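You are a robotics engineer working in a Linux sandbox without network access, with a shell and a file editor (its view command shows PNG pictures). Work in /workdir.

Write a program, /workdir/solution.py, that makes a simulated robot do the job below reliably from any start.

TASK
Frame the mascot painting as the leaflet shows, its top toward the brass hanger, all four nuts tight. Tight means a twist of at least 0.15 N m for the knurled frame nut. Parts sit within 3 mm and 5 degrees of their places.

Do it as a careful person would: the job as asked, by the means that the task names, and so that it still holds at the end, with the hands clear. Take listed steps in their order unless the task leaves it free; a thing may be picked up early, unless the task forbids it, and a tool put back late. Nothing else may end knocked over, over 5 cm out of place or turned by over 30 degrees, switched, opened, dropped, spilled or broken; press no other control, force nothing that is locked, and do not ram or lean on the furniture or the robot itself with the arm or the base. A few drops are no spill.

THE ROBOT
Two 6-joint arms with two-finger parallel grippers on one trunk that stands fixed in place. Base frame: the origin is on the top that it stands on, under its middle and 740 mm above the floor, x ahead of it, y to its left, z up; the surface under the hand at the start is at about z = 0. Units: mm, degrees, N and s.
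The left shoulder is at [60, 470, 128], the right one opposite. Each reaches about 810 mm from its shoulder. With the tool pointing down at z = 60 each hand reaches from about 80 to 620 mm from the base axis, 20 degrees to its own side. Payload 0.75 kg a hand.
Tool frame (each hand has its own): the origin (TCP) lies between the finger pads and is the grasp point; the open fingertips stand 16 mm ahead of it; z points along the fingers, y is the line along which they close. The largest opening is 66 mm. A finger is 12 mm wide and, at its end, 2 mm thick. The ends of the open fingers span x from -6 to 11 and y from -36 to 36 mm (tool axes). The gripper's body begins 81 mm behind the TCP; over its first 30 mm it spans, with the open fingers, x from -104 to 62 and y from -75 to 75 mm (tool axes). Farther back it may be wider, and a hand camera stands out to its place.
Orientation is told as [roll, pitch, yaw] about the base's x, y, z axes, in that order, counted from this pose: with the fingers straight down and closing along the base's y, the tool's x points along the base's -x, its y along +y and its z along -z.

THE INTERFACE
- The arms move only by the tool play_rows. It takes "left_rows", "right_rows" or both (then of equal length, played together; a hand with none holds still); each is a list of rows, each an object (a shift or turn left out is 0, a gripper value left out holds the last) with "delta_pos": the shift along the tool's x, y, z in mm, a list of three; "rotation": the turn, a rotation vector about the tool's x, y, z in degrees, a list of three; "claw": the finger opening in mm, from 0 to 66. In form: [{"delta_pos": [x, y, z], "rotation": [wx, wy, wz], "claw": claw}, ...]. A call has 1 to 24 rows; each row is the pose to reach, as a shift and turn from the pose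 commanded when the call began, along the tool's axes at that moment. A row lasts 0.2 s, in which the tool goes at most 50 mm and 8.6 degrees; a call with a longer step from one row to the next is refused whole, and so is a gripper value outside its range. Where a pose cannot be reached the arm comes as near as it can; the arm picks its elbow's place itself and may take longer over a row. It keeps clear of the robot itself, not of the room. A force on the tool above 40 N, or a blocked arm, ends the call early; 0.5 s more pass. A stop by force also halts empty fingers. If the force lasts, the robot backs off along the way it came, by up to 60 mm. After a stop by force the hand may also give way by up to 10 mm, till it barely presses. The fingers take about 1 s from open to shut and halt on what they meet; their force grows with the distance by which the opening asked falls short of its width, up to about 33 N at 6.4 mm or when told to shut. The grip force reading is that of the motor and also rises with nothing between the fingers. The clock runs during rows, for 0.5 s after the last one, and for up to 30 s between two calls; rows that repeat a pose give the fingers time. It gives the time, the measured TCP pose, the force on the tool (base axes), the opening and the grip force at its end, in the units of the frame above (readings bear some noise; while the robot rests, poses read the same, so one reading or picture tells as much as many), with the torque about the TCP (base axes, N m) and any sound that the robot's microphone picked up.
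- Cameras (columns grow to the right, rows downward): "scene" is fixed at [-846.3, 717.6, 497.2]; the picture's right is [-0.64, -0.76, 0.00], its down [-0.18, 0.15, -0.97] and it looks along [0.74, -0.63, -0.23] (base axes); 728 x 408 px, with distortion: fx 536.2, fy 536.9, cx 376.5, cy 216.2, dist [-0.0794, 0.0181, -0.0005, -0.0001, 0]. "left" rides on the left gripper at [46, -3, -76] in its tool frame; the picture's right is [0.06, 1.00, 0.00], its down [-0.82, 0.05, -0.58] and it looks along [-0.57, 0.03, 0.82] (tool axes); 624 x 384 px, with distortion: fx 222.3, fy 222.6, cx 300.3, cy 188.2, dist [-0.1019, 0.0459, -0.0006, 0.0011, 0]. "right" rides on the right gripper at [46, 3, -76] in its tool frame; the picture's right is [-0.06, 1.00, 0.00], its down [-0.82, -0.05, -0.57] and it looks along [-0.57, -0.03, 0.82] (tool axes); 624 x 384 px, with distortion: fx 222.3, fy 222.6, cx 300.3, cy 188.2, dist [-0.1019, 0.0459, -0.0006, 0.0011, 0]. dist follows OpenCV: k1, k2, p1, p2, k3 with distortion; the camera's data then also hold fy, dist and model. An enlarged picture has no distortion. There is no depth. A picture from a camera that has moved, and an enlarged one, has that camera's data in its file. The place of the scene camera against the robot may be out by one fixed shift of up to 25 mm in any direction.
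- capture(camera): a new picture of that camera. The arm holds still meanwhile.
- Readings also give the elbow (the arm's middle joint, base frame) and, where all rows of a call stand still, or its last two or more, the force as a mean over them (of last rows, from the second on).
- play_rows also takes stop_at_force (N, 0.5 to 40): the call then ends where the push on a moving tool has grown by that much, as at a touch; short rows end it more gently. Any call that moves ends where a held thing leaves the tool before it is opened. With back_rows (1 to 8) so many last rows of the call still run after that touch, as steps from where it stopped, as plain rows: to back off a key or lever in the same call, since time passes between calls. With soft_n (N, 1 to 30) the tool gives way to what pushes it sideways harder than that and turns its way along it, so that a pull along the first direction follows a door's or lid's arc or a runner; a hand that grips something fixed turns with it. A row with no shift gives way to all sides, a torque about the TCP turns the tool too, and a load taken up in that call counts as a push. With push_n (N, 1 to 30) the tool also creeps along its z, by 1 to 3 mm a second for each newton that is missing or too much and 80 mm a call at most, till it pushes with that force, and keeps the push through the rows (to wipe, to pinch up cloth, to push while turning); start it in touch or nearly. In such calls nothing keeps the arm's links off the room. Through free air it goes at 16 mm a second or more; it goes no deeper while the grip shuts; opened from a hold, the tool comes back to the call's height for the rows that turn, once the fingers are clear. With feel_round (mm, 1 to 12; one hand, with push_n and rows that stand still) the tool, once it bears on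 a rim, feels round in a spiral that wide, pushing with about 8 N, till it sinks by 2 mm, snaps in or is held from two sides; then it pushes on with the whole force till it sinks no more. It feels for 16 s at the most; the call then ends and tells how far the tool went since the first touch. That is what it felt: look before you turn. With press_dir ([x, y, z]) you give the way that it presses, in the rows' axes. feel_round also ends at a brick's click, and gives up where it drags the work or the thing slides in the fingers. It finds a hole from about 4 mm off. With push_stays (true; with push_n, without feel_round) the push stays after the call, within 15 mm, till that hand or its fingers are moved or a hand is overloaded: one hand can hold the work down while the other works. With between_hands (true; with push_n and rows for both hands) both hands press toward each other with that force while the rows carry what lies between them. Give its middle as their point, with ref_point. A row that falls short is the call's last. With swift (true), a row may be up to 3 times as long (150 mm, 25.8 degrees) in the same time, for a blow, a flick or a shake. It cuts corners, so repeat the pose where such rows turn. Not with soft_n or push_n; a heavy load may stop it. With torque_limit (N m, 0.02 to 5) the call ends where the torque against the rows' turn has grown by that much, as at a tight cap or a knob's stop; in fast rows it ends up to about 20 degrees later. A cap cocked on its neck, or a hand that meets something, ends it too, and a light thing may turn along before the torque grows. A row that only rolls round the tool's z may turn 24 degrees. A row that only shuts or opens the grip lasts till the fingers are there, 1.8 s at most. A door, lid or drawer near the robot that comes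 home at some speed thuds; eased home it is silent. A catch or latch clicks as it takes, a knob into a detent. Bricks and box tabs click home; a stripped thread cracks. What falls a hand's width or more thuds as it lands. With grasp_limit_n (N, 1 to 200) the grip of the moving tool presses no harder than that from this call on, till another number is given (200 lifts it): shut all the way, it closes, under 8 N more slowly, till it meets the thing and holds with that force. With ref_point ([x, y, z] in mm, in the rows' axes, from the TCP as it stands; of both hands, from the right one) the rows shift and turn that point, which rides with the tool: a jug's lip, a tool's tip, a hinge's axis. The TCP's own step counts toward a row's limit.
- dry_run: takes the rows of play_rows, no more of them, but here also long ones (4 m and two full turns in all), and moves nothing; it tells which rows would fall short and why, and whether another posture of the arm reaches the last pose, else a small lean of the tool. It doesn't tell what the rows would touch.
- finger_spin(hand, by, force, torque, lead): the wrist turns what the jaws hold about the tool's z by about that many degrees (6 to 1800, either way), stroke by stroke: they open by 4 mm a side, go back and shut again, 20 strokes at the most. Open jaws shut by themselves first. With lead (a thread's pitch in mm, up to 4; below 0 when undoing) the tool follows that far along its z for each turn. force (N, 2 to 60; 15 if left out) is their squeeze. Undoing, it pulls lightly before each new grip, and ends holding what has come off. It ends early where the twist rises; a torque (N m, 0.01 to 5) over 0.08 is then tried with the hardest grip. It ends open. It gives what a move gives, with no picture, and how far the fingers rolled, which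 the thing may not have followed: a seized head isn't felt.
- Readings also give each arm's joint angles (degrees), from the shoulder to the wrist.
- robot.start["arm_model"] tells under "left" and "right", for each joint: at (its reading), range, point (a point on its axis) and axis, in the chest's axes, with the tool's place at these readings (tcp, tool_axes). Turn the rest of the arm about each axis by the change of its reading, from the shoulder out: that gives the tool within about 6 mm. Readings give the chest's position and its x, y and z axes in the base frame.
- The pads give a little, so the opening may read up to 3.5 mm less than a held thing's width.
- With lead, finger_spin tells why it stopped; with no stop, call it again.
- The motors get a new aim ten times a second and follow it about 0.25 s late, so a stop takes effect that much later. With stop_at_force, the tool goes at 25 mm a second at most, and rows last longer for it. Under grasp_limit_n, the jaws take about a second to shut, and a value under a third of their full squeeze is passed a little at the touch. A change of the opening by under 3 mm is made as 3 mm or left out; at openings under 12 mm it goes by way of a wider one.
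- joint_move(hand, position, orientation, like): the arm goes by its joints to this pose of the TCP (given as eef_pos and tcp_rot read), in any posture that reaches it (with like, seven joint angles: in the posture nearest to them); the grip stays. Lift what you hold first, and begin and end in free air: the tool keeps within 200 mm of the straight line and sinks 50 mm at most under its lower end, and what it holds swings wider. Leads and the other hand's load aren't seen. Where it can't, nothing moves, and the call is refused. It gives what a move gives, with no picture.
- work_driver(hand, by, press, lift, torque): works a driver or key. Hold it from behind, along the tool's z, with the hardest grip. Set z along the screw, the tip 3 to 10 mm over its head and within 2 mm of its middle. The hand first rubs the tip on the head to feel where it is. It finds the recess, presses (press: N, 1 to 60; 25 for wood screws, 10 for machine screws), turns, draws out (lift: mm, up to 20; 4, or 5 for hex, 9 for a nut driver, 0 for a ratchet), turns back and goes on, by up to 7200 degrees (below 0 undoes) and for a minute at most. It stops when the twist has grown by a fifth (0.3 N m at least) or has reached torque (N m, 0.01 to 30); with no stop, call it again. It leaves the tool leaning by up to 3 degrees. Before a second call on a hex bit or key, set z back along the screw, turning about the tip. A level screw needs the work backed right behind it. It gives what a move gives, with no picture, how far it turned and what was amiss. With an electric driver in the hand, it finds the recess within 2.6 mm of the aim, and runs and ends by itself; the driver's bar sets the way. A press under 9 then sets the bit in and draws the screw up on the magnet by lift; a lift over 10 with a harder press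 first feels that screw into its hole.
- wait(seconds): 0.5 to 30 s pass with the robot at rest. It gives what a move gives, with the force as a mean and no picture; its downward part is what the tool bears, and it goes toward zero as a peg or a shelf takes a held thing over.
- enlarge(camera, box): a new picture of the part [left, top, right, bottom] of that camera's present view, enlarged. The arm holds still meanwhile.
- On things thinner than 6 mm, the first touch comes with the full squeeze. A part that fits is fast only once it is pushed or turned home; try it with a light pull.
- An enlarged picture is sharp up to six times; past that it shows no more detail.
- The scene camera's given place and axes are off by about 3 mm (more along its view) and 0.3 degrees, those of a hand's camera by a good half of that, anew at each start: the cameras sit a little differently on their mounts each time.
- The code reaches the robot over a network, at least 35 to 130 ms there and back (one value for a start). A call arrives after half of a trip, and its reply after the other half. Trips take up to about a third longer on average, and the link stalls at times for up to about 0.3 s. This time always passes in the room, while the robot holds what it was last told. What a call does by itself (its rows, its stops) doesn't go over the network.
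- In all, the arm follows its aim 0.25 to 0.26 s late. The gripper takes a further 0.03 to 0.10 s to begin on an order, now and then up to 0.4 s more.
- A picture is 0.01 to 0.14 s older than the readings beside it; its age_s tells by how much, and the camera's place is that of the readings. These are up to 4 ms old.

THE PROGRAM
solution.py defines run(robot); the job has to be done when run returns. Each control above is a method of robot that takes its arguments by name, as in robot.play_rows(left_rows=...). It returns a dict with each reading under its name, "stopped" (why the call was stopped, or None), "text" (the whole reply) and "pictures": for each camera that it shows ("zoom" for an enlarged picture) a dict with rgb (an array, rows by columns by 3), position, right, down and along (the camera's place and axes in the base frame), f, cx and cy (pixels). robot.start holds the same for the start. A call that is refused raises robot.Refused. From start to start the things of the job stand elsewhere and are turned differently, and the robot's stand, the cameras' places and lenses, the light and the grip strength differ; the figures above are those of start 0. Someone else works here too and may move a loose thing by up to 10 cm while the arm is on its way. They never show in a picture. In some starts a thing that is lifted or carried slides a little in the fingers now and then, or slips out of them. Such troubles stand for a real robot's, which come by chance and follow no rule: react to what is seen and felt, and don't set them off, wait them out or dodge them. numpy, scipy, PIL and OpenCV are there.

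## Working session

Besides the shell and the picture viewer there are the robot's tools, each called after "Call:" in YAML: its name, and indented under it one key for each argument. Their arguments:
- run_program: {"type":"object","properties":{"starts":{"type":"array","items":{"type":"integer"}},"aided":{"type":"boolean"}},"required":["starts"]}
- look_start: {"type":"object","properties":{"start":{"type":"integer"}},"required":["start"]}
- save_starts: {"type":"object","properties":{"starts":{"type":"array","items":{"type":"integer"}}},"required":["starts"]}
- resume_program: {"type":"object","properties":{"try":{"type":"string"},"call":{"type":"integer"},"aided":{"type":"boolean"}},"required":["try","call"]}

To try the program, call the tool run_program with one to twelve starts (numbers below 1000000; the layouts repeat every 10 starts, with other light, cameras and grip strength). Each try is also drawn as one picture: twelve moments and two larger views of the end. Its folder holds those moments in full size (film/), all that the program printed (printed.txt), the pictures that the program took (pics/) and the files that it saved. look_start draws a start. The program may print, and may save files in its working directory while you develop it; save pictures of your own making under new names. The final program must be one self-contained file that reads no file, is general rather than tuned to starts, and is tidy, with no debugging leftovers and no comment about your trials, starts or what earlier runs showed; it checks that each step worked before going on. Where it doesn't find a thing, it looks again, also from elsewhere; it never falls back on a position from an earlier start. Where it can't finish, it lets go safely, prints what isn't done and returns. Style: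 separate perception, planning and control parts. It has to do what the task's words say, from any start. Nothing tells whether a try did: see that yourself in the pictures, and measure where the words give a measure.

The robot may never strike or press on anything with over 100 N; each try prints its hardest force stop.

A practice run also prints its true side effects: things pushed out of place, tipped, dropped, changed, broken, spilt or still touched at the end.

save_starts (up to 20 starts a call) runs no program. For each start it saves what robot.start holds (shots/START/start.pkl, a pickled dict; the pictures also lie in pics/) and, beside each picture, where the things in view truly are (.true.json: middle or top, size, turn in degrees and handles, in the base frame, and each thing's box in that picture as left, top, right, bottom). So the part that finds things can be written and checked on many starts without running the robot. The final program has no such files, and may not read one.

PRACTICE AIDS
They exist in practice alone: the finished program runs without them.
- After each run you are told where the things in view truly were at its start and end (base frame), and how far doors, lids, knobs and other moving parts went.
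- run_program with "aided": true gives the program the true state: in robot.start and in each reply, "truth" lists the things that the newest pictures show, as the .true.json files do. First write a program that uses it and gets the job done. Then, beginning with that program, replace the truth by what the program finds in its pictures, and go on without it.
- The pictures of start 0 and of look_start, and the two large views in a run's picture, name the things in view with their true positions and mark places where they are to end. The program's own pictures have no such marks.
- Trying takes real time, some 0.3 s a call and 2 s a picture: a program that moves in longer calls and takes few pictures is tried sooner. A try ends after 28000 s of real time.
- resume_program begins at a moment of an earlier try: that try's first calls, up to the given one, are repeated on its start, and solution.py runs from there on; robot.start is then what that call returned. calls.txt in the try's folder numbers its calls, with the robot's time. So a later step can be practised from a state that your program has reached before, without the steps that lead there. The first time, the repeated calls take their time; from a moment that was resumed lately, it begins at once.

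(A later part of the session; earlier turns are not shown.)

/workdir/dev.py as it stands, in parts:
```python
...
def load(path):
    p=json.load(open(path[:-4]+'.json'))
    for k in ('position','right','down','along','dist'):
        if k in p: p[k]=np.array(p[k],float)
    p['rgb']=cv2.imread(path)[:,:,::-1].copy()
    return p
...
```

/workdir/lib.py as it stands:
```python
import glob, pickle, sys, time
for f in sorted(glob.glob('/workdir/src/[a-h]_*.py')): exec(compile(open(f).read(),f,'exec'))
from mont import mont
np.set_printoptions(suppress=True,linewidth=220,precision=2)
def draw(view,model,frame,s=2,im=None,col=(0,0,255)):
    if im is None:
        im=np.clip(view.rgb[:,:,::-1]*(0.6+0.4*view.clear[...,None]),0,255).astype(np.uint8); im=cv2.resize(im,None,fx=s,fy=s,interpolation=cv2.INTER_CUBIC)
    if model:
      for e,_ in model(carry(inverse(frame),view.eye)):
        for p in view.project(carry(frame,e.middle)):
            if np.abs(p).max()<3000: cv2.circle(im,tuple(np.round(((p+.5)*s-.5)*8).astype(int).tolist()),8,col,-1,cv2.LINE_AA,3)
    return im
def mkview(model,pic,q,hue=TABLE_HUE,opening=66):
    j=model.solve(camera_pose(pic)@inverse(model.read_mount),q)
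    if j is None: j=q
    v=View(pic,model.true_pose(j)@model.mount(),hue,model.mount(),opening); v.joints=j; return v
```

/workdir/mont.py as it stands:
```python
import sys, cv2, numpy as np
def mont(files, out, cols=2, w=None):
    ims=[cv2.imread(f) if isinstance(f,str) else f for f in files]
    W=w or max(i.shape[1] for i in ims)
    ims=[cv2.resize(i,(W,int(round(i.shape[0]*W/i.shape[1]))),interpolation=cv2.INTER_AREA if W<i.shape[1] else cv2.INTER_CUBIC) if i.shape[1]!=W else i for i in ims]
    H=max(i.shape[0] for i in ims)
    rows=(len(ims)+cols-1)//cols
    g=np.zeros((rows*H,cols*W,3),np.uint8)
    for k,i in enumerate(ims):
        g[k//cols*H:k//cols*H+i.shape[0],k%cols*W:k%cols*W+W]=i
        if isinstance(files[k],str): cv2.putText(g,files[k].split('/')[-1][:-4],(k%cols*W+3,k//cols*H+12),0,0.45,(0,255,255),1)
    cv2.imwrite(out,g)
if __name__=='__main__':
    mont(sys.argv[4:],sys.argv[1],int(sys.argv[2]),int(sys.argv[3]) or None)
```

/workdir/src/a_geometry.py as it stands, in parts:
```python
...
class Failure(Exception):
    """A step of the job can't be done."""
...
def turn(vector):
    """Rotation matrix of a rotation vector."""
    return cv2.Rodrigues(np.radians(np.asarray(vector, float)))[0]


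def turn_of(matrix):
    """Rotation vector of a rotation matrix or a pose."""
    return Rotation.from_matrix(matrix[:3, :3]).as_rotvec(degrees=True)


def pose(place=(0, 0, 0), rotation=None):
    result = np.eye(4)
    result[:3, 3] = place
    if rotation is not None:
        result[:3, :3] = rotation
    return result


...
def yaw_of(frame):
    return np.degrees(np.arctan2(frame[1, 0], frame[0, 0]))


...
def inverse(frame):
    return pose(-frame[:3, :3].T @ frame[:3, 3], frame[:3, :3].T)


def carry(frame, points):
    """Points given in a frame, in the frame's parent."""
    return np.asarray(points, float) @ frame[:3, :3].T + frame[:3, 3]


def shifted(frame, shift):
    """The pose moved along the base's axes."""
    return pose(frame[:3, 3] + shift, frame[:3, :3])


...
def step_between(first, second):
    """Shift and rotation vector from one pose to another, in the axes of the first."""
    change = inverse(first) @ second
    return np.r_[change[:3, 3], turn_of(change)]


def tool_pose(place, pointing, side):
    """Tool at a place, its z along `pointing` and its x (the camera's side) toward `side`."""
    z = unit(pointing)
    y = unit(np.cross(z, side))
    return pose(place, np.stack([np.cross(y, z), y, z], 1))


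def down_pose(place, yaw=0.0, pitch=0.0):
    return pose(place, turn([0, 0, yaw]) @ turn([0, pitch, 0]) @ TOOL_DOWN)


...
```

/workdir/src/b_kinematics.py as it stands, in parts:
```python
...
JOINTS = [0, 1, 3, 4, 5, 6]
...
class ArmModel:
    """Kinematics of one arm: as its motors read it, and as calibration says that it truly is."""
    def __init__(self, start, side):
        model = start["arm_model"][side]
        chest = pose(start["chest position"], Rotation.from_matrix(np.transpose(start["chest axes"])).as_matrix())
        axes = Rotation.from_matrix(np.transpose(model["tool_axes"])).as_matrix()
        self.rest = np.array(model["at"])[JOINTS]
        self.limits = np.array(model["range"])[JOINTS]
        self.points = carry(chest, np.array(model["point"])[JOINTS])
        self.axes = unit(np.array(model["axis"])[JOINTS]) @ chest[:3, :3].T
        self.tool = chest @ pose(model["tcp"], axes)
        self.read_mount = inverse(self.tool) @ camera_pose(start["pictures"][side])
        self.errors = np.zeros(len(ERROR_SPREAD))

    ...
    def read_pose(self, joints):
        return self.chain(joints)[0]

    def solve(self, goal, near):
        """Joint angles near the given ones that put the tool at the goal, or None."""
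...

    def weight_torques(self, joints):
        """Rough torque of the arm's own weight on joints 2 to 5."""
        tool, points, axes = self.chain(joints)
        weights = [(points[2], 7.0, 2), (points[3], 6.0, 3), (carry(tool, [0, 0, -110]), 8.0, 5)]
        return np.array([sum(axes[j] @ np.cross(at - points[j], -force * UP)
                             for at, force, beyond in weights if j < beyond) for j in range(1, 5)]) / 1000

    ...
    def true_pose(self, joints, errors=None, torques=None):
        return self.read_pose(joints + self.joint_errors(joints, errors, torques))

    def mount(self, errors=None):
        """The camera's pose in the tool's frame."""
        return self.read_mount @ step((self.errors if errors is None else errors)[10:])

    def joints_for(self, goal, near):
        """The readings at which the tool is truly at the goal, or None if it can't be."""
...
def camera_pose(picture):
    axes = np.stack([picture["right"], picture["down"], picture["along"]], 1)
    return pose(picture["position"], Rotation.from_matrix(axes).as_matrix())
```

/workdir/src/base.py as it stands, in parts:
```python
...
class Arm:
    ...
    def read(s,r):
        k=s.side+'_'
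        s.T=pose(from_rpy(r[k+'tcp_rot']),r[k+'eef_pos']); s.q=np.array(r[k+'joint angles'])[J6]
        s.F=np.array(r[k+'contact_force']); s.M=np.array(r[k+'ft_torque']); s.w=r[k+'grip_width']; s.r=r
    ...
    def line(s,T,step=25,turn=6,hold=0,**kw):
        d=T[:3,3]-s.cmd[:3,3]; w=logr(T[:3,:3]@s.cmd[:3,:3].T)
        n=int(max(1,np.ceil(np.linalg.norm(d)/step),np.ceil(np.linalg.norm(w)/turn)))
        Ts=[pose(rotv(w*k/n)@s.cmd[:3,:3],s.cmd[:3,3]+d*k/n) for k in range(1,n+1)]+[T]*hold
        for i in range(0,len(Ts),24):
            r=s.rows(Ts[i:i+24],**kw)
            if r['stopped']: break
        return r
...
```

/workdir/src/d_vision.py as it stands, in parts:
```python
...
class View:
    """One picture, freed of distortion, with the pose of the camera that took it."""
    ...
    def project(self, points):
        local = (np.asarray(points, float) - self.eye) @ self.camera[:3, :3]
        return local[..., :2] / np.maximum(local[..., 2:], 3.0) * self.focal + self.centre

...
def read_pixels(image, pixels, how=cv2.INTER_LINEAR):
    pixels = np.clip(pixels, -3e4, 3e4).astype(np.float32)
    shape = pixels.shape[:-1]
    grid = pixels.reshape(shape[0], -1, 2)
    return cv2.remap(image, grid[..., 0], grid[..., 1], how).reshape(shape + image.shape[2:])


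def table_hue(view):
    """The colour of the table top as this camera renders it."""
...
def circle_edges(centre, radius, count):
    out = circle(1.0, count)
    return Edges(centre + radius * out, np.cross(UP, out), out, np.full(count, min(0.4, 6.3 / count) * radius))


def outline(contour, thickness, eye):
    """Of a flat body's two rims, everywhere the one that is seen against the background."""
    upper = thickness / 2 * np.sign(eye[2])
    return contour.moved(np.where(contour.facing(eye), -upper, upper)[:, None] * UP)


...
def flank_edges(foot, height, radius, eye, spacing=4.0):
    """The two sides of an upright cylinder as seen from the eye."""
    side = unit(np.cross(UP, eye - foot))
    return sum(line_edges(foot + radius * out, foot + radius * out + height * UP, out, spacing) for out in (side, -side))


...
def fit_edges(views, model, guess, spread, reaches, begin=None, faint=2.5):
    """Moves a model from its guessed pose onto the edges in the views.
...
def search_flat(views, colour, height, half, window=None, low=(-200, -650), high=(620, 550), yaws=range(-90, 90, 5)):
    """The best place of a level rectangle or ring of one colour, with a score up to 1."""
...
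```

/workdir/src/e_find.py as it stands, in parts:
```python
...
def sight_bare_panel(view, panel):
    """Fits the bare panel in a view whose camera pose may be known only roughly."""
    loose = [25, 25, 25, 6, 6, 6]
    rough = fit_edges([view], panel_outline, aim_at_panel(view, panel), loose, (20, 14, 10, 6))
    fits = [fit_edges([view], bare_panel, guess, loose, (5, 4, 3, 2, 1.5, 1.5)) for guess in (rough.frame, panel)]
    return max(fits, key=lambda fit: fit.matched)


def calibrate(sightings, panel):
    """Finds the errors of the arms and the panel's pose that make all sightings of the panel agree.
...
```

View /workdir/pics/m.png

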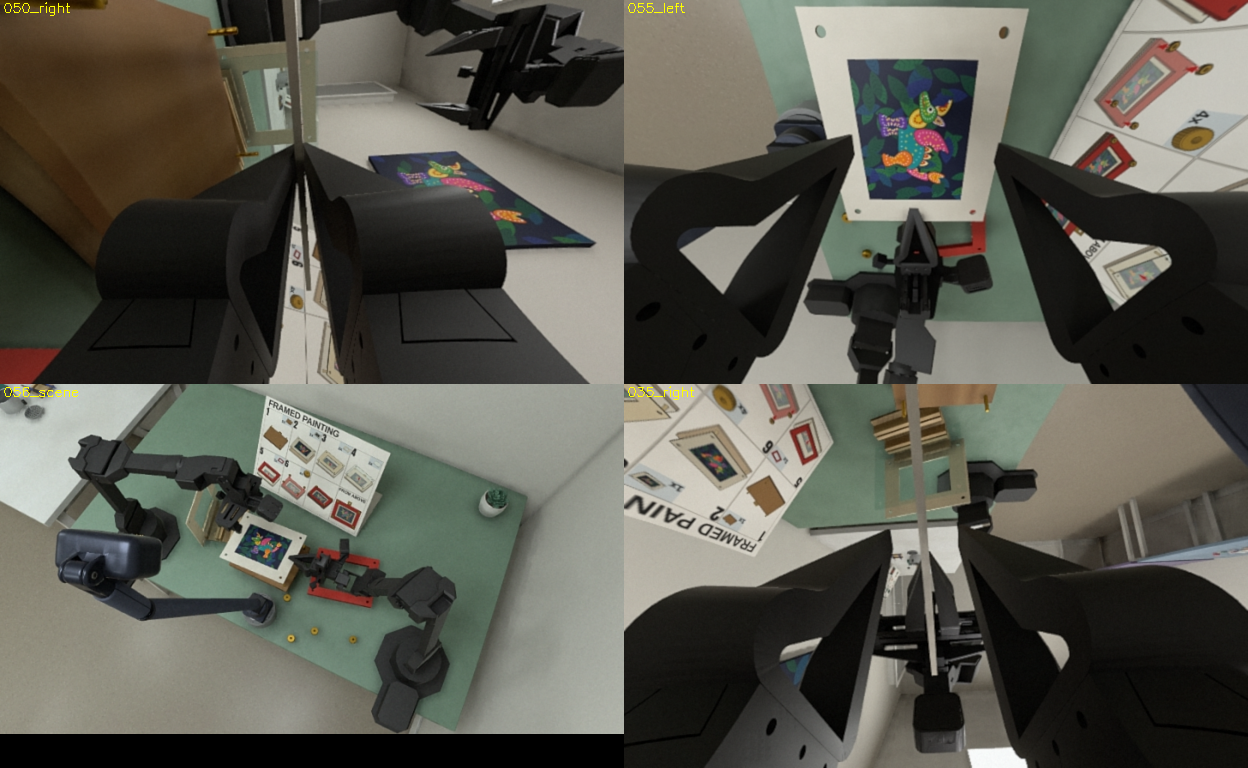

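```bash
cd /workdir && cat > t4.py <<'E'
exec(open('lib.py').read())
D=[]
for s in range(10):
    st,log,truth=pickle.load(open(f'runs/008_start{s}/log.pkl','rb'))
    M={k:ArmModel(st,k) for k in ('left','right')}
    prev={k:M[k].read_pose(M[k].rest) for k in M}
    for e in log:
        if e[0]!='rows': continue
        _,side,cmd,r,_=e; m=M[side]
        q=np.array(r[side+'_joint angles'])[JOINTS]
        T=pose(r[side+'_eef_pos'],Rotation.from_euler('xyz',r[side+'_tcp_rot'],degrees=True).as_matrix()@TOOL_DOWN)
        qc=m.solve(cmd,q); qr=m.solve(T,q)
        P=prev[side]; w=turn_of(cmd[:3,:3]@P[:3,:3].T)
        # play operator along the path
        path=[];qq=qc
        for u in np.linspace(1,0,12):
            qq=m.solve(pose(P[:3,3]+u*(cmd-P)[:3,3],turn(u*w)@P[:3,:3]),qq); 
            if qq is None: break
            path.append(qq)
        prev[side]=cmd
        if len(path)<12: continue
        B=np.array([0.45,0.8,0.65,0.42,0.33,0.52]); z=np.zeros(6)
        for a,b in zip(path[::-1],path[::-1][1:]): z=np.clip(z+(b-a)/B,-1,1)
        D.append(np.r_[s,side=='left',qr-qc,z,0,m.weight_torques(q),0,qr-q])
D=np.array(D); print(len(D),'q-read diff',D[:,20:].mean(0),D[:,20:].std(0))
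for j in range(6):
    A=np.c_[D[:,8+j],D[:,14+j],np.ones(len(D))]; y=D[:,2+j]; c=np.linalg.lstsq(A,y,rcond=None)[0]
    print(j+1,c,'res',(y-A@c).std().round(2),'tau',D[:,14+j].min().round(2),D[:,14+j].max().round(2))
    out=[]
    for s in range(10):
        k=(D[:,0]==s)&(D[:,1]==0); c=np.linalg.lstsq(A[k][:,:2],y[k],rcond=None)[0]; out.append(np.r_[c,(y[k]-A[k][:,:2]@c).std()])
    print(np.array(out).T)
E
python3 t4.py
```

```text
210 q-read diff [ 0.01  0.   -0.   -0.    0.    0.01] [0.05 0.06 0.08 0.06 0.06 0.07]
1 [-0.2   0.    0.24] res 0.45 tau 0.0 0.0
[[-0.05 -0.18 -0.1  -0.22 -0.18 -0.14 -0.25 -0.24 -0.34 -0.2 ]
 [ 0.    0.    0.    0.    0.    0.    0.    0.    0.    0.  ]
 [ 0.44  0.34  0.58  0.47  0.53  0.73  0.4   0.39  0.23  0.44]]
2 [-0.44  0.16 -0.58] res 0.44 tau 0.75 8.16
[[-0.4  -0.59 -0.24 -0.54 -0.19 -0.47 -0.33 -0.31 -0.45 -0.37]
 [ 0.04  0.12 -0.03  0.14 -0.06  0.17 -0.03 -0.01  0.15  0.04]
 [ 0.3   0.16  0.47  0.33  0.4   0.35  0.41  0.35  0.28  0.17]]
3 [-0.4   0.28 -0.72] res 0.44 tau 2.32 3.88
[[-0.44 -0.46 -0.27 -0.21 -0.43 -0.28 -0.61 -0.57 -0.31 -0.45]
 [ 0.05  0.07  0.04  0.09  0.15  0.02  0.12  0.15  0.07  0.06]
 [ 0.42  0.3   0.53  0.35  0.19  0.57  0.23  0.41  0.56  0.19]]
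4 [-0.33 -1.73 -0.52] res 0.43 tau -0.44 0.01
[[-0.36 -0.14 -0.19 -0.33 -0.39 -0.46 -0.14 -0.42 -0.19 -0.6 ]
 [-1.56  4.1   0.43  3.52 -3.38  3.77 -0.82 -1.77  2.1  -0.6 ]
 [ 0.26  0.41  0.47  0.47  0.43  0.51  0.48  0.33  0.51  0.33]]
5 [-0.07  0.3  -0.09] res 0.33 tau -0.69 0.28
[[-0.06 -0.13 -0.08  0.16 -0.19 -0.02 -0.04 -0.35 -0.08 -0.07]
 [ 0.29  1.64  0.75  1.13 -0.14  0.36  0.3  -1.03  0.31  0.36]
 [ 0.24  0.31  0.34  0.25  0.18  0.43  0.21  0.23  0.36  0.18]]
6 [-0.3   0.    0.18] res 0.47 tau 0.0 0.0
[[-0.54 -0.26 -0.3  -0.35 -0.2  -0.14 -0.33 -0.43 -0.29 -0.24]
 [ 0.    0.    0.    0.    0.    0.    0.    0.    0.    0.  ]
 [ 0.52  0.37  0.51  0.41  0.65  0.46  0.5   0.58  0.4   0.51]]
```

```bash
cd /workdir && df -h . | tail -1 && mkdir -p old && mv src/base.py src/x.py src/e[1-4].py old/ && cat > src/g_control.py <<'E'
# ======================================================================================
# Control: one arm
# ======================================================================================

ROW_SHIFT, ROW_TURN, CALL_ROWS = 42.0, 7.2, 24
WIDE_OPEN = 66.0
# How far each joint lags before friction lets it go; the signs keep a shake of all joints small at the tool.
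STICK = np.array([0.4, 0.8, -0.65, 0.45, 0.35, 0.5])
SAG = np.array([0.16, 0.2, 0.8, 0.3])


class Arm:
    """Moves one arm. Poses are true ones, as far as its model knows."""

    def __init__(self, robot, side):
        self.robot, self.side = robot, side
        self.model = ArmModel(robot.start, side)
        self.partner = None
        self.hue = TABLE_HUE
        self.lead = np.zeros(6)
        self.read(robot.start)
        self.goal_joints = self.joints
        self.command = self.command_for(self.joints)

    @property
    def tool(self):
        return self.model.true_pose(self.joints)

    @property
    def goal(self):
        return self.model.true_pose(self.goal_joints)

    def read(self, reply):
        rotation = Rotation.from_euler("xyz", reply[self.side + "_tcp_rot"], degrees=True).as_matrix() @ TOOL_DOWN
        self.joints = self.model.refine(pose(reply[self.side + "_eef_pos"], rotation),
                                        np.array(reply[self.side + "_joint angles"])[JOINTS])
        self.opening = reply[self.side + "_grip_width"]
        self.force = np.array(reply[self.side + "_contact_force"])
        self.torque = np.array(reply[self.side + "_ft_torque"])

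    def call(self, control, **arguments):
        reply = getattr(self.robot, control)(**arguments)
        self.read(reply)
        self.partner.read(reply)
        return reply

    def command_for(self, joints):
        """The pose to ask for so that the soft joints come to rest at these readings."""
        return self.model.read_pose(joints + self.lead - np.r_[0, SAG * self.model.weight_torques(joints), 0])

    def take_over(self):
        """Goes on from where a stop or a control that steers by itself has left the arm."""
        self.goal_joints = self.joints
        self.command = self.command_for(self.joints)

    def play(self, path, claw=None, **options):
        """Plays joint readings, one a row. Tells why it was stopped, or None."""
        for first in range(0, len(path), CALL_ROWS):
            part = path[first:first + CALL_ROWS]
            commands = [self.command_for(joints) for joints in part]
            steps = [step_between(self.command, command).tolist() for command in commands]
            rows = [dict(delta_pos=six[:3], rotation=six[3:], **({} if claw is None else {"claw": float(claw)})) for six in steps]
            stopped = self.call("play_rows", **{self.side + "_rows": rows}, **options)["stopped"]
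            self.goal_joints, self.command = part[-1], commands[-1]
            if stopped:
                self.take_over()
                return stopped
        return None

    def move(self, *goals, pace=ROW_SHIFT, **options):
        """Goes through poses along straight lines, by at most `pace` mm a row."""
        path = straight_path(self.model, self.goal_joints, goals, pace, min(ROW_TURN, pace / 3))
        if path is None:
            raise Failure(f"the {self.side} arm can't reach {np.round(goals[-1][:3, 3])}")
        return self.play(path, **options)

    def jump(self, joints):
        """Goes by the joints; this also tells the robot anew where it is meant to be."""
        command = self.command_for(joints)
        angles = Rotation.from_matrix(command[:3, :3] @ TOOL_DOWN).as_euler("xyz", degrees=True)
        reply = self.call("joint_move", hand=self.side, position=command[:3, 3].tolist(), orientation=angles.tolist(),
                          like=np.insert(joints, 2, 0.0).tolist())
        self.goal_joints, self.command = joints, command
        if reply["stopped"]:
            self.take_over()
        return reply["stopped"]

    def settle(self, within=1.5, tries=3, point=(0, 0, 0), shake=2.0):
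        """Shakes the joints free of friction and learns their lag, till a point of the tool is at its goal."""
        goal = self.goal_joints
        for attempt in range(tries):
            self.play([goal + STICK * size * (-1) ** k for k, size in enumerate(np.linspace(shake, 0.6, 8))] + [goal])
            self.lead = self.lead + (goal - self.joints) * (0.5 if attempt else 0.8)
            if np.linalg.norm(carry(self.tool, point) - carry(self.goal, point)) < within:
                break

    def grip(self, claw, **options):
        self.call("play_rows", **{self.side + "_rows": [{"claw": float(claw)}]}, **options)
        return self.opening

    def view_of(self, picture):
        joints = self.model.refine(camera_pose(picture) @ inverse(self.model.read_mount), self.joints)
        view = View(picture, self.model.true_pose(joints) @ self.model.mount(), self.hue, self.model.mount(), self.opening)
        view.joints = joints
        return view

    def look(self):
        return self.view_of(self.robot.capture(camera=self.side)["pictures"][self.side])

    def zoom(self, points):
        """An enlarged picture that takes in the given points."""
        lens = self.model.lens
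        local = carry(inverse(self.tool @ self.model.mount()), points)
        pixels = cv2.projectPoints(local, np.zeros(3), np.zeros(3), lens["matrix"], lens["dist"])[0][:, 0]
        size = np.minimum(np.max(np.ptp(pixels, axis=0) / lens["size"]), 1) * lens["size"]
        corner = np.clip((pixels.min(0) + pixels.max(0) - size) / 2, 0, lens["size"] - size)
        box = np.round(np.r_[corner, corner + size]).astype(int).tolist()
        return self.view_of(self.robot.enlarge(camera=self.side, box=box)["pictures"]["zoom"])


E
cat > src/f_plan.py <<'E'
# ======================================================================================
# Planning
# ======================================================================================

def straight_path(model, joints, goals, shift, angle):
    """Joint readings along straight lines through the goals, in steps of at most `shift` and `angle`;
    None where the arm can't follow."""
    path, first = [], model.true_pose(joints)
    for last in goals:
        way, swing = last[:3, 3] - first[:3, 3], turn_of(last[:3, :3] @ first[:3, :3].T)
        count = int(np.ceil(max(np.linalg.norm(way) / shift, np.linalg.norm(swing) / angle, 1e-3)))
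        for part in np.arange(1, count + 1) / count:
            reached = model.joints_for(pose(first[:3, 3] + part * way, turn(part * swing) @ first[:3, :3]), joints)
            if reached is None or np.abs(reached - joints).max() > 45:
                return None
            joints = reached
            path.append(joints)
        first = last
    return path


E
python3 - <<'E'
import re
s=open('/workdir/src/b_kinematics.py').read()
s=s.replace('''        self.read_mount = inverse(self.tool) @ camera_pose(start["pictures"][side])
''','''        picture = start["pictures"][side]
        self.read_mount = inverse(self.tool) @ camera_pose(picture)
        self.lens = {"matrix": np.array([[picture["f"], 0, picture["cx"]], [0, picture.get("fy", picture["f"]), picture["cy"]], [0, 0, 1]]),
                     "dist": np.array(picture.get("dist", np.zeros(5)), float), "size": np.array(picture["rgb"].shape[1::-1])}
''')
s=s.replace('''    def weight_torques(self''','''    def refine(self, tool, joints):
        """Joint angles to a finer step than they are read, from the tool's pose."""
        fine = self.solve(tool, joints)
        return joints if fine is None or np.abs(fine - joints).max() > 1.5 else fine

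    def weight_torques(self''')
open('/workdir/src/b_kinematics.py','w').write(s)
E
cat runs/007_start5/pics/051_zoom.json; ls runs/00[3-6]*/pics/*zoom.json | head; python3 - <<'E'
import json,glob
for f in glob.glob('/workdir/runs/00[2-6]*/pics/*zoom.json')[:20]:
    j=json.load(open(f)); print(f[-32:],j.get('position'),j.get('along'),j.get('f'),j.get('cx'),j.get('cy'))
E
```

```text
/dev/vda        252G  1.8G   80G   3% /
{"position": [-155.1, -294.2, 1049.3], "right": [0.4315, -0.9021, 0.0], "down": [-0.8405, -0.402, -0.3632], "along": [0.3277, 0.1567, -0.9317], "f": 1386.5, "cx": 481.3, "cy": 230.1, "age_s": 0.099}runs/003_start5/pics/001_zoom.json
runs/003_start5/pics/002_zoom.json
runs/003_start5/pics/003_zoom.json
runs/003_start5/pics/004_zoom.json
runs/003_start5/pics/005_zoom.json
runs/003_start5/pics/006_zoom.json
runs/003_start5/pics/007_zoom.json
runs/003_start5/pics/008_zoom.json
runs/003_start5/pics/009_zoom.json
runs/006_start5/pics/013_zoom.json
ns/003_start5/pics/007_zoom.json [-155.1, -294.2, 1049.3] [0.3277, 0.1567, -0.9317] 1870.0 643.4 278.0
ns/003_start5/pics/003_zoom.json [-155.1, -294.2, 1049.3] [0.3277, 0.1567, -0.9317] 2053.7 169.9 886.8
ns/003_start5/pics/002_zoom.json [-155.1, -294.2, 1049.3] [0.3277, 0.1567, -0.9317] 2031.3 521.6 1031.0
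ns/003_start5/pics/008_zoom.json [-155.1, -294.2, 1049.3] [0.3277, 0.1567, -0.9317] 1877.6 245.5 164.0
ns/003_start5/pics/001_zoom.json [-155.1, -294.2, 1049.3] [0.3277, 0.1567, -0.9317] 917.0 350.2 477.7
ns/003_start5/pics/006_zoom.json [-155.1, -294.2, 1049.3] [0.3277, 0.1567, -0.9317] 1507.8 812.5 467.6
ns/003_start5/pics/004_zoom.json [-155.1, -294.2, 1049.3] [0.3277, 0.1567, -0.9317] 2076.6 574.6 740.7
ns/003_start5/pics/009_zoom.json [-155.1, -294.2, 1049.3] [0.3277, 0.1567, -0.9317] 2241.7 385.5 -101.6
ns/003_start5/pics/005_zoom.json [-155.1, -294.2, 1049.3] [0.3277, 0.1567, -0.9317] 2097.7 243.8 592.0
ns/006_start5/pics/013_zoom.json [-155.1, -294.2, 1049.3] [0.3277, 0.1567, -0.9317] 1658.4 836.4 529.5
ns/006_start5/pics/016_zoom.json [-155.1, -294.2, 1049.3] [0.3277, 0.1567, -0.9317] 1428.0 825.8 595.6
```

```bash
cd /workdir && mkdir -p dev && cat > dev/harness.py <<'E'

import pickle, base64, zlib, traceback, os, time
np.set_printoptions(suppress=True,linewidth=220,precision=2)
class Recorder:
    def __init__(s,robot,count=0):
        s._r=robot; s.start=robot.start; s.Refused=robot.Refused; s.log=[]; s.count=count; s.truth={}; s.time=robot.start.get('time_s',0); s.last=robot.start
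    def __getstate__(s): return {}
    def __setstate__(s,d): pass
    def __getattr__(s,name):
        if name.startswith('_'): raise AttributeError(name)
        def f(**kw):
            try: r=getattr(s._r,name)(**kw)
            except s.Refused as e:
                s.count+=REFUSED_COUNTS; s.log.append((name,kw,str(e))); print('REFUSED',name,str(e)[:200]); raise
            s.count+=1
            k=dict(r); k['pictures']={c:{a:b for a,b in p.items() if a!='rgb'} for c,p in r.get('pictures',{}).items()}
            s.log.append((name,kw,k)); s.time=r.get('time_s',s.time); s.last=r
            if r.get('truth'): s.truth=r['truth']
            return r
        return f
REFUSED_COUNTS=1
VIEWS=[]
_view_of=Arm.view_of
def view_of(self,picture):
    v=_view_of(self,picture); VIEWS.append(dict(side=self.side,camera=v.camera.copy(),joints=v.joints,hue=v.hue,mount=self.model.mount(),opening=self.opening,call=self.robot.count,meta={a:b for a,b in picture.items() if a!='rgb'})); v.number=len(VIEWS)-1; return v
Arm.view_of=view_of
def checkpoint(job,name):
    pickle.dump((job.robot.count,state_of(job)),open('ck_%s.pkl'%name,'wb')); print('CHECKPOINT',name,'call',job.robot.count,'t',job.robot.time,'views',len(VIEWS))
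def state_of(job):
    import io
    class P(pickle.Pickler):
        def persistent_id(s,o):
            if isinstance(o,Recorder): return 'robot'
            if isinstance(o,Plate): return 'plate:'+o.name
            if isinstance(o,type) and globals().get(o.__name__) is o and o.__module__==Arm.__module__: return 'class:'+o.__name__
    b=io.BytesIO(); P(b).dump(job); return b.getvalue()
def load_state(data,robot):
    import io
    class U(pickle.Unpickler):
        def persistent_load(s,i):
            if i=='robot': return robot
            if i.startswith('plate:'): return [p for p in (PANEL,)+LAYERS if p.name==i[6:]][0]
            return globals()[i[6:]]
    return U(io.BytesIO(data)).load()
def show(A,tag=''):
    print(tag,A.side[0],'t%.0f'%A.robot.time,'p',A.tool[:3,3].round(1),'dp',(A.tool-A.goal)[:3,3].round(1),'dq',A.joints-A.goal_joints,'F',A.force,'M',A.torque,'w',A.opening)
def truth(job,name):
    return [(t['centre'],t['yaw'],t['tilt'],t['foot_top_z']) for t in job.robot.truth if name in t['name']]
def run(robot):
    rec=Recorder(robot)
    try:
        if STATE:
            rec.count,data=pickle.loads(zlib.decompress(base64.b64decode(STATE))); job=load_state(data,rec)
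        else: job=Job(rec)
        experiment(job)
    except Exception: traceback.print_exc(file=__import__('sys').stdout)
    finally:
        pickle.dump((rec.start,rec.log,VIEWS),open('log.pkl','wb')); print('END t',rec.time,'calls',rec.count,'views',len(VIEWS),'cpu %.0f'%time.process_time()); print('\n'*1500)
E
cat > build.py <<'E'
import sys,glob,base64,zlib,pickle
src=''.join(open(f).read() for f in sorted(glob.glob('/workdir/src/[a-z]_*.py'))).rstrip()+'\n'
if len(sys.argv)>1:
    st=''
    if len(sys.argv)>2:
        d=open(sys.argv[2],'rb').read(); st=base64.b64encode(zlib.compress(d)).decode(); print('resume at call',pickle.loads(d)[0])
    src+='\nSTATE=%r\n'%st+open('/workdir/dev/harness.py').read()+open('/workdir/dev/%s.py'%sys.argv[1]).read()
compile(src,'solution.py','exec'); open('/workdir/solution.py','w').write(src); print(src.count('\n'),'lines')
E
mv dev.py olddev.py
cat > src/i_job.py <<'E'
# ======================================================================================
# Control: the job
# ======================================================================================

class Job:
    def __init__(self, robot):
        self.robot = robot
        self.left, self.right = Arm(robot, "left"), Arm(robot, "right")
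        self.left.partner, self.right.partner = self.right, self.left
        self.panel = None
        self.sightings = []

    def park(self, arm):
        arm.move(down_pose([170, 300 if arm is self.left else -270, 320]))

    def over_panel(self, frame):
        """A pose given from the point of the table under the panel's middle."""
        return shifted(self.panel, -self.panel[2, 3] * UP) @ frame

    def find_panel(self):
        for arm in (self.left, self.right):
            arm.jump(arm.joints)
            self.park(arm)
            arm.hue = table_hue(arm.look())
        score, self.panel = search_flat([self.right.look()], "panel", PANEL_TOP - 4, HALF)
        self.right.move(down_pose(np.r_[self.panel[:2, 3] + [-30, -20], 240]))
        score, self.panel = search_flat([self.right.look()], "panel", PANEL_TOP - 4, HALF)

    def sight_panel(self, arm, tool):
        arm.move(self.over_panel(tool))
        arm.play([arm.goal_joints])
        view = arm.look()
        fit = sight_bare_panel(view, self.panel)
        self.sightings.append((arm.model, view.joints, inverse(view.camera) @ fit.frame, fit.information))
        self.panel, sizes = calibrate(self.sightings, self.panel)
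        print("sight", arm.side, round(fit.quality, 2), sizes.round(1), self.panel[:2, 3], yaw_of(self.panel))

    def calibrate_arms(self):
        for tool in (down_pose([-30, -20, 230]), down_pose([0, -60, 180], 90), down_pose([40, -30, 220], 170),
                     down_pose([0, -190, 250], 90, -25), tool_pose([30, -130, 190], [0, 1, -0.6], -X_AXIS),
                     tool_pose([-30, -130, 140], [0, 1, -0.15], -X_AXIS)):
            self.sight_panel(self.right, tool)
        self.right.move(self.over_panel(tool_pose([30, -130, 230], [0, 1, -0.6], -X_AXIS)))
        self.park(self.right)
        for tool in (down_pose([-30, 30, 240]), down_pose([0, 50, 230], -90), down_pose([40, 30, 230], -170),
                     down_pose([50, 130, 290], -115, -20)):
            self.sight_panel(self.left, tool)
        self.park(self.left)
E
cat > dev/x1.py <<'E'
def experiment(job):
    L,R=job.left,job.right
    job.find_panel(); job.calibrate_arms()
    print(L.model.errors); print(R.model.errors)
    checkpoint(job,'cal')
    R.move(job.over_panel(down_pose([-66,-86,110],45))); R.settle(); show(R); R.look()
    s=carry(job.panel,HOLES[0]); R.zoom([s+[0,0,50],s+[0,0,10]])
    R.move(job.over_panel(down_pose([0,-100,200],0))); R.settle(); show(R); print(R.lead)
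    L.move(job.over_panel(down_pose([0,120,300],-90))); L.move(job.over_panel(down_pose([0,100,280],-90,-65))); L.settle(); show(L); print(L.lead)
    for yaw,claw in ((0,66),(90,66),(90,0),(45,0)):
        R.move(job.over_panel(down_pose([0,-100,200],yaw))); R.grip(claw); R.settle(); L.look()
        pickle.dump(R.tool,open('g%d.pkl'%len(VIEWS),'wb'))
        L.zoom(carry(R.tool,[[0,0,30],[0,0,-260]]))
E
python3 build.py x1
cat >> lib.py <<'E'

def loadrun(name):
    d=glob.glob('/workdir/runs/'+name+'*')[0]
    st,log,views=pickle.load(open(d+'/log.pkl','rb'))
    files=[f for f in sorted(glob.glob(d+'/pics/*.png'),key=lambda f:int(f.split('/')[-1].split('_')[0])) if '/000_' not in f and 'scene' not in f]
    class Views:
        meta=views; dir=d
        def __len__(s): return len(views)
        def file(s,i): return files[i]
        def __getitem__(s,i):
            m=views[i]; p=dict(m['meta']); p['rgb']=cv2.imread(files[i])[:,:,::-1]
            v=View(p,m['camera'],m['hue'],m['mount'],m['opening']); v.joints=m['joints']; v.tool=m['camera']@inverse(m['mount']); v.side=m['side']; return v
    assert len(files)==len(views),(len(files),len(views))
    return st,log,Views()
E
cat > last.sh <<'E'
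D=${1:+$(ls -d runs/$1* | tail -1)}; D=${D:-$(ls -d runs/* | tail -1)}; echo $D; grep -v '^\s*$' $D/printed.txt | cut -c1-${W:-200} | sed 's/  */ /g' | tail -n ${N:-100}
E
```

```text
870 lines
```

Call:
run_program:
  starts: [9]
  aided: true

```text
start 9: the program ran to its end; ended at 108 s after 77 calls; force stops 0; side effects: none; picture: runs/009_start9/film.png
truly, at the start (base frame, mm): mascot painting middle [189.0, 135.0, 86.0], turned -19.0 degrees; cream window mount middle [221.0, 226.0, 86.0], turned -19.0 degrees; clear acrylic pane middle [205.0, 180.0, 86.0], turned -19.0 degrees; red picture frame middle [193.0, -262.0, 6.0], turned -73.0 degrees; knurled frame nut middle [21.0, -136.0, 7.0], turned -84.0 degrees; knurled frame nut middle [-20.0, -219.0, 7.0], turned -76.0 degrees; knurled frame nut middle [-6.0, -345.0, 7.0], turned -96.0 degrees; knurled frame nut middle [45.0, -305.0, 7.0], turned -74.0 degrees; frame back panel middle [174.0, -50.0, 61.0], turned -90.0 degrees; leaflet middle [494.0, -48.0, 133.0], turned -92.0 degrees; slotted sheet stand middle [204.0, 179.0, 13.0], turned -109.0 degrees
truly, at the end (base frame, mm): mascot painting middle [189.0, 135.0, 86.0], turned -19.0 degrees; cream window mount middle [221.0, 226.0, 86.0], turned -19.0 degrees; clear acrylic pane middle [205.0, 180.0, 86.0], turned -19.0 degrees; red picture frame middle [193.0, -262.0, 6.0], turned -73.0 degrees; knurled frame nut middle [21.0, -136.0, 7.0], turned -84.0 degrees; knurled frame nut middle [-20.0, -219.0, 7.0], turned -76.0 degrees; knurled frame nut middle [-6.0, -345.0, 7.0], turned -96.0 degrees; knurled frame nut middle [45.0, -305.0, 7.0], turned -74.0 degrees; frame back panel middle [174.0, -50.0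, 61.0], turned -90.0 degrees; slotted sheet stand middle [204.0, 179.0, 13.0], turned -109.0 degrees; leaflet middle [494.0, -48.0, 133.0], turned -92.0 degrees
6 9.5 1.  0.5 0.3] [161.73 -51.23] -0.1290115581014407
sight left 0.73 [1.6 0.2 0.8 0.6 9.5 1.  0.6 0.4 0.7] [162.13 -51.24] -0.17777478698528495
sight left 0.63 [1.6 0.2 0.8 0.6 9.5 1.  0.7 0.6 0.7 2. ] [162.25 -51.19] -0.18879754151971911
[ 0.13  0.73 -0.06 -0.26 -0.38 -0.7  -0.02 -0.01 -0.1  -0.02  0.07 -0.65  0.16 -0.12  0.11  0.09]
[ 0.32  0.27  0.46 -1.91 -0.64 -4.97  0.   -0.03  0.01  0.06 -0.7  -1.24 -2.68  0.07  0.26  0.12]
CHECKPOINT cal call 42 t 54.6 views 14
 r t59 p [  95.3 -136.6  110.3] dp [-0.7  0.4  0.3] dq [ 0.08  0.04 -0.11  0.08  0.09  0.05] F [0.3 1.1 0.9] M [-0.04  0.09 -0.02] w 66.0
 r t69 p [ 162.7 -150.   200. ] dp [ 0.8  1.2 -0. ] dq [-0.11  0.2  -0.22  0.06 -0.06 -0.06] F [0.2 2.8 0.1] M [-0.05 -0.05 -0.04] w 66.0
[-0.04 -0.14  0.25 -0.02  0.05 -0.05]
 l t82 p [162.3  48.6 279.2] dp [-0.2 -0.2 -0.8] dq [-0.03  0.12 -0.06 -0.06  0.22 -0.11] F [ 0.  0. -1.] M [ 0.01 -0.06  0.07] w 66.0
[-0.17 -0.06  0.18  0.18  0.12 -0.06]
END t 107.8 calls 77 views 24 cpu 5
```

```bash
cd /workdir && sh last.sh; ls runs/009*/pics/*.png | tail -12; cat $(ls runs/009*/pics/*zoom.json | head -1)
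```

```text
runs/009_start9
sight right 0.82 [0.1] [168.29 -58.39] -5.504674066075431
sight right 0.76 [1.4 0.7] [166.01 -52.27] -3.4158172852553954
sight right 0.8 [1.3 0.6 0.7] [165.31 -52.37] -3.1548346535766747
sight right 0.78 [1.1 0.7 0.7 0.7] [164.53 -52.99] -1.250985504380066
sight right 0.72 [ 1.3 0.6 0.8 0.5 10.1] [164.53 -52.42] -0.8602669564085287
sight right 0.72 [1.6 0.2 0.8 0.6 9.5 1. ] [164.53 -51.9 ] -0.5126274739278928
sight left 0.79 [1.6 0.2 0.8 0.6 9.5 1. 0.2] [161.2 -50.86] -0.039371628507078996
sight left 0.72 [1.6 0.2 0.8 0.6 9.5 1. 0.5 0.3] [161.73 -51.23] -0.1290115581014407
sight left 0.73 [1.6 0.2 0.8 0.6 9.5 1. 0.6 0.4 0.7] [162.13 -51.24] -0.17777478698528495
sight left 0.63 [1.6 0.2 0.8 0.6 9.5 1. 0.7 0.6 0.7 2. ] [162.25 -51.19] -0.18879754151971911
[ 0.13 0.73 -0.06 -0.26 -0.38 -0.7 -0.02 -0.01 -0.1 -0.02 0.07 -0.65 0.16 -0.12 0.11 0.09]
[ 0.32 0.27 0.46 -1.91 -0.64 -4.97 0. -0.03 0.01 0.06 -0.7 -1.24 -2.68 0.07 0.26 0.12]
CHECKPOINT cal call 42 t 54.6 views 14
 r t59 p [ 95.3 -136.6 110.3] dp [-0.7 0.4 0.3] dq [ 0.08 0.04 -0.11 0.08 0.09 0.05] F [0.3 1.1 0.9] M [-0.04 0.09 -0.02] w 66.0
 r t69 p [ 162.7 -150. 200. ] dp [ 0.8 1.2 -0. ] dq [-0.11 0.2 -0.22 0.06 -0.06 -0.06] F [0.2 2.8 0.1] M [-0.05 -0.05 -0.04] w 66.0
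[-0.04 -0.14 0.25 -0.02 0.05 -0.05]
 l t82 p [162.3 48.6 279.2] dp [-0.2 -0.2 -0.8] dq [-0.03 0.12 -0.06 -0.06 0.22 -0.11] F [ 0. 0. -1.] M [ 0.01 -0.06 0.07] w 66.0
[-0.17 -0.06 0.18 0.18 0.12 -0.06]
END t 107.8 calls 77 views 24 cpu 5
runs/009_start9/pics/045_left.png
runs/009_start9/pics/048_left.png
runs/009_start9/pics/053_right.png
runs/009_start9/pics/054_zoom.png
runs/009_start9/pics/073_left.png
runs/009_start9/pics/074_zoom.png
runs/009_start9/pics/079_left.png
runs/009_start9/pics/080_zoom.png
runs/009_start9/pics/086_left.png
runs/009_start9/pics/087_zoom.png
runs/009_start9/pics/092_left.png
runs/009_start9/pics/093_zoom.png
{"position": [55.4, -163.5, 189.4], "right": [-0.5779, 0.8158, 0.0197], "down": [0.684, 0.4712, 0.5568], "along": [0.445, 0.3352, -0.8304], "f": 2704.2, "cx": 328.3, "cy": 712.4, "age_s": 0.038}
```

```bash
cd /workdir && P=runs/009_start9/pics; python3 -c "
import cv2
print(cv2.imread('$P/054_zoom.png').shape,cv2.imread('$P/074_zoom.png').shape)"; python3 mont.py pics/m.png 2 700 $P/053_right.png $P/054_zoom.png $P/073_left.png $P/079_left.png $P/086_left.png $P/092_left.png
```

```text
(382, 624, 3) (382, 624, 3)
```

View /workdir/pics/m.png

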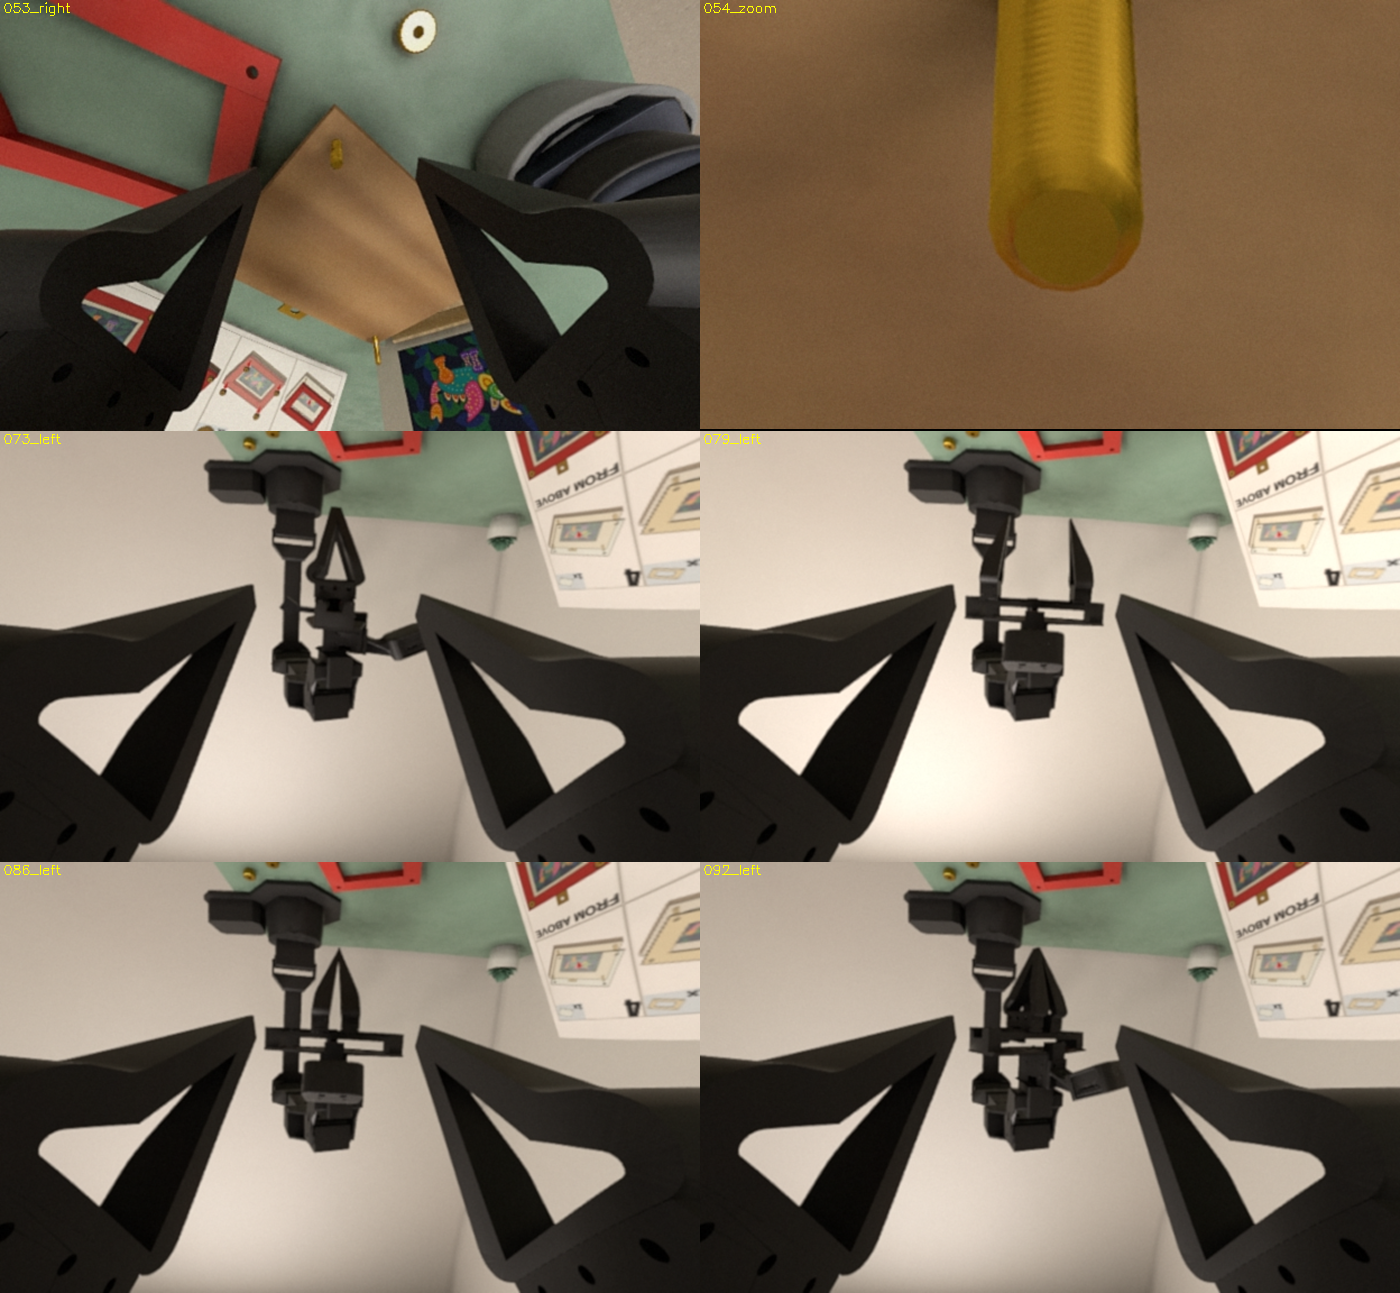

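```bash
cd /workdir && cat > t5.py <<'E'
exec(open('lib.py').read())
st,log,V=loadrun('009')
ims=[]
for i,g,ax in ((17,17,0),(21,21,1)):
    v=V[i]; T=pickle.load(open(V.dir+'/g%d.pkl'%g,'rb'))
    s=2.5; a,z=np.meshgrid(np.arange(-150,110,1/s),np.arange(-250,30,1/s))
    P=np.zeros(a.shape+(3,)); P[...,ax]=a; P[...,2]=z
    im=read_pixels(v.rgb,v.project(carry(T,P)))[:,:,::-1]; im=(255*(im/255)**.6).astype(np.uint8).copy()
    for k in range(-140,110,20): cv2.line(im,(int((k+150)*s),0),(int((k+150)*s),2000),(255,160,0) if k else (0,0,255),1); cv2.putText(im,str(k),(int((k+150)*s),10),0,.35,(0,0,255))
    for k in range(-240,30,20): cv2.line(im,(0,int((k+250)*s)),(2000,int((k+250)*s)),(255,160,0) if k else (0,0,255),1); cv2.putText(im,str(k),(0,int((k+250)*s)),0,.35,(0,0,255))
    ims.append(im)
mont(ims,'pics/m.png',2)
E
python3 t5.py
```

```text
(no output)
```

View /workdir/pics/m.png

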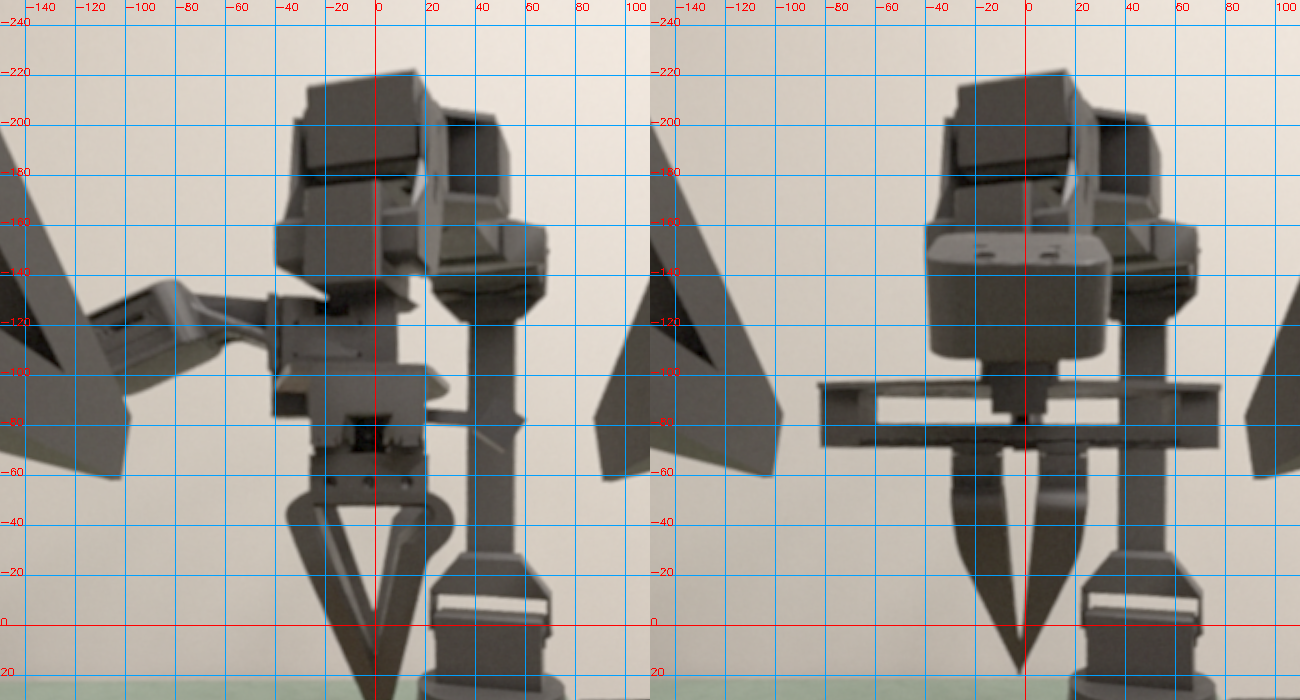

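```bash
cd /workdir && cat > dev/x2.py <<'E'
def nut_model(eye):
    rim=circle_edges(np.zeros(3),NUT_RADIUS,28)
    return [(outline(rim,NUT_HEIGHT-1,eye)+circle_edges(NUT_HEIGHT/2*UP,NUT_BORE,12)+flank_edges(-5*UP,10,NUT_RADIUS,eye),None)]
def around(p,r): return p+r*np.vstack([np.eye(3),-np.eye(3)])
def experiment(job):
    L,R=job.left,job.right
    nut=pose([47,-306,6.5])
    R.move(down_pose(nut[:3,3]+[0,0,150],60)); R.grip(50); R.move(down_pose(nut[:3,3]+[0,0,55],60)); R.settle(); show(R)
    v=R.zoom(around(nut[:3,3],25))
    f=fit_edges([v],nut_model,nut,[10,10,3,.5,.5,.01],(8,5,3,2,1,.6,.5)); print(f.frame[:3,3],f.quality)
    nut=f.frame
    R.move(down_pose(nut[:3,3]+[0,0,18],60),pace=15); R.settle(1); show(R)
    R.move(down_pose(nut[:3,3]+[0,0,12],60),pace=15); R.settle(1,shake=1.5); show(R)
    v=R.zoom(around(nut[:3,3],25))
    f=fit_edges([v],nut_model,nut,[10,10,3,.5,.5,.01],(3,2,1,.6,.5)); print(f.frame[:3,3],f.quality,carry(inverse(R.tool),f.frame[:3,3]))
    R.grip(0); show(R,'grip')
    R.move(shifted(R.goal,130*UP)); R.look()
    v=R.zoom(around(carry(R.tool,[0,0,10]),25))
    f=fit_edges([v],nut_model,R.tool@pose([0,0,12],TOOL_DOWN),[3,3,3,2,2,.01],(4,3,2,1,.6,.5)); print(f.quality,step_between(R.tool@pose([0,0,0],TOOL_DOWN),f.frame))
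    job.held=inverse(R.tool)@f.frame
    R.move(job.over_panel(down_pose([66,-86,135],60))); R.settle(); show(R)
    v=R.look(); f=sight_bare_panel(v,job.panel); print(step_between(job.panel,f.frame),f.quality)
    job.stud=carry(f.frame,HOLES[1]+37*UP); print(job.stud)
    R.zoom(around(job.stud,30))
    checkpoint(job,'nut')
E
python3 build.py x2 runs/009_start9/ck_cal.pkl
```

```text
resume at call 42
882 lines
```

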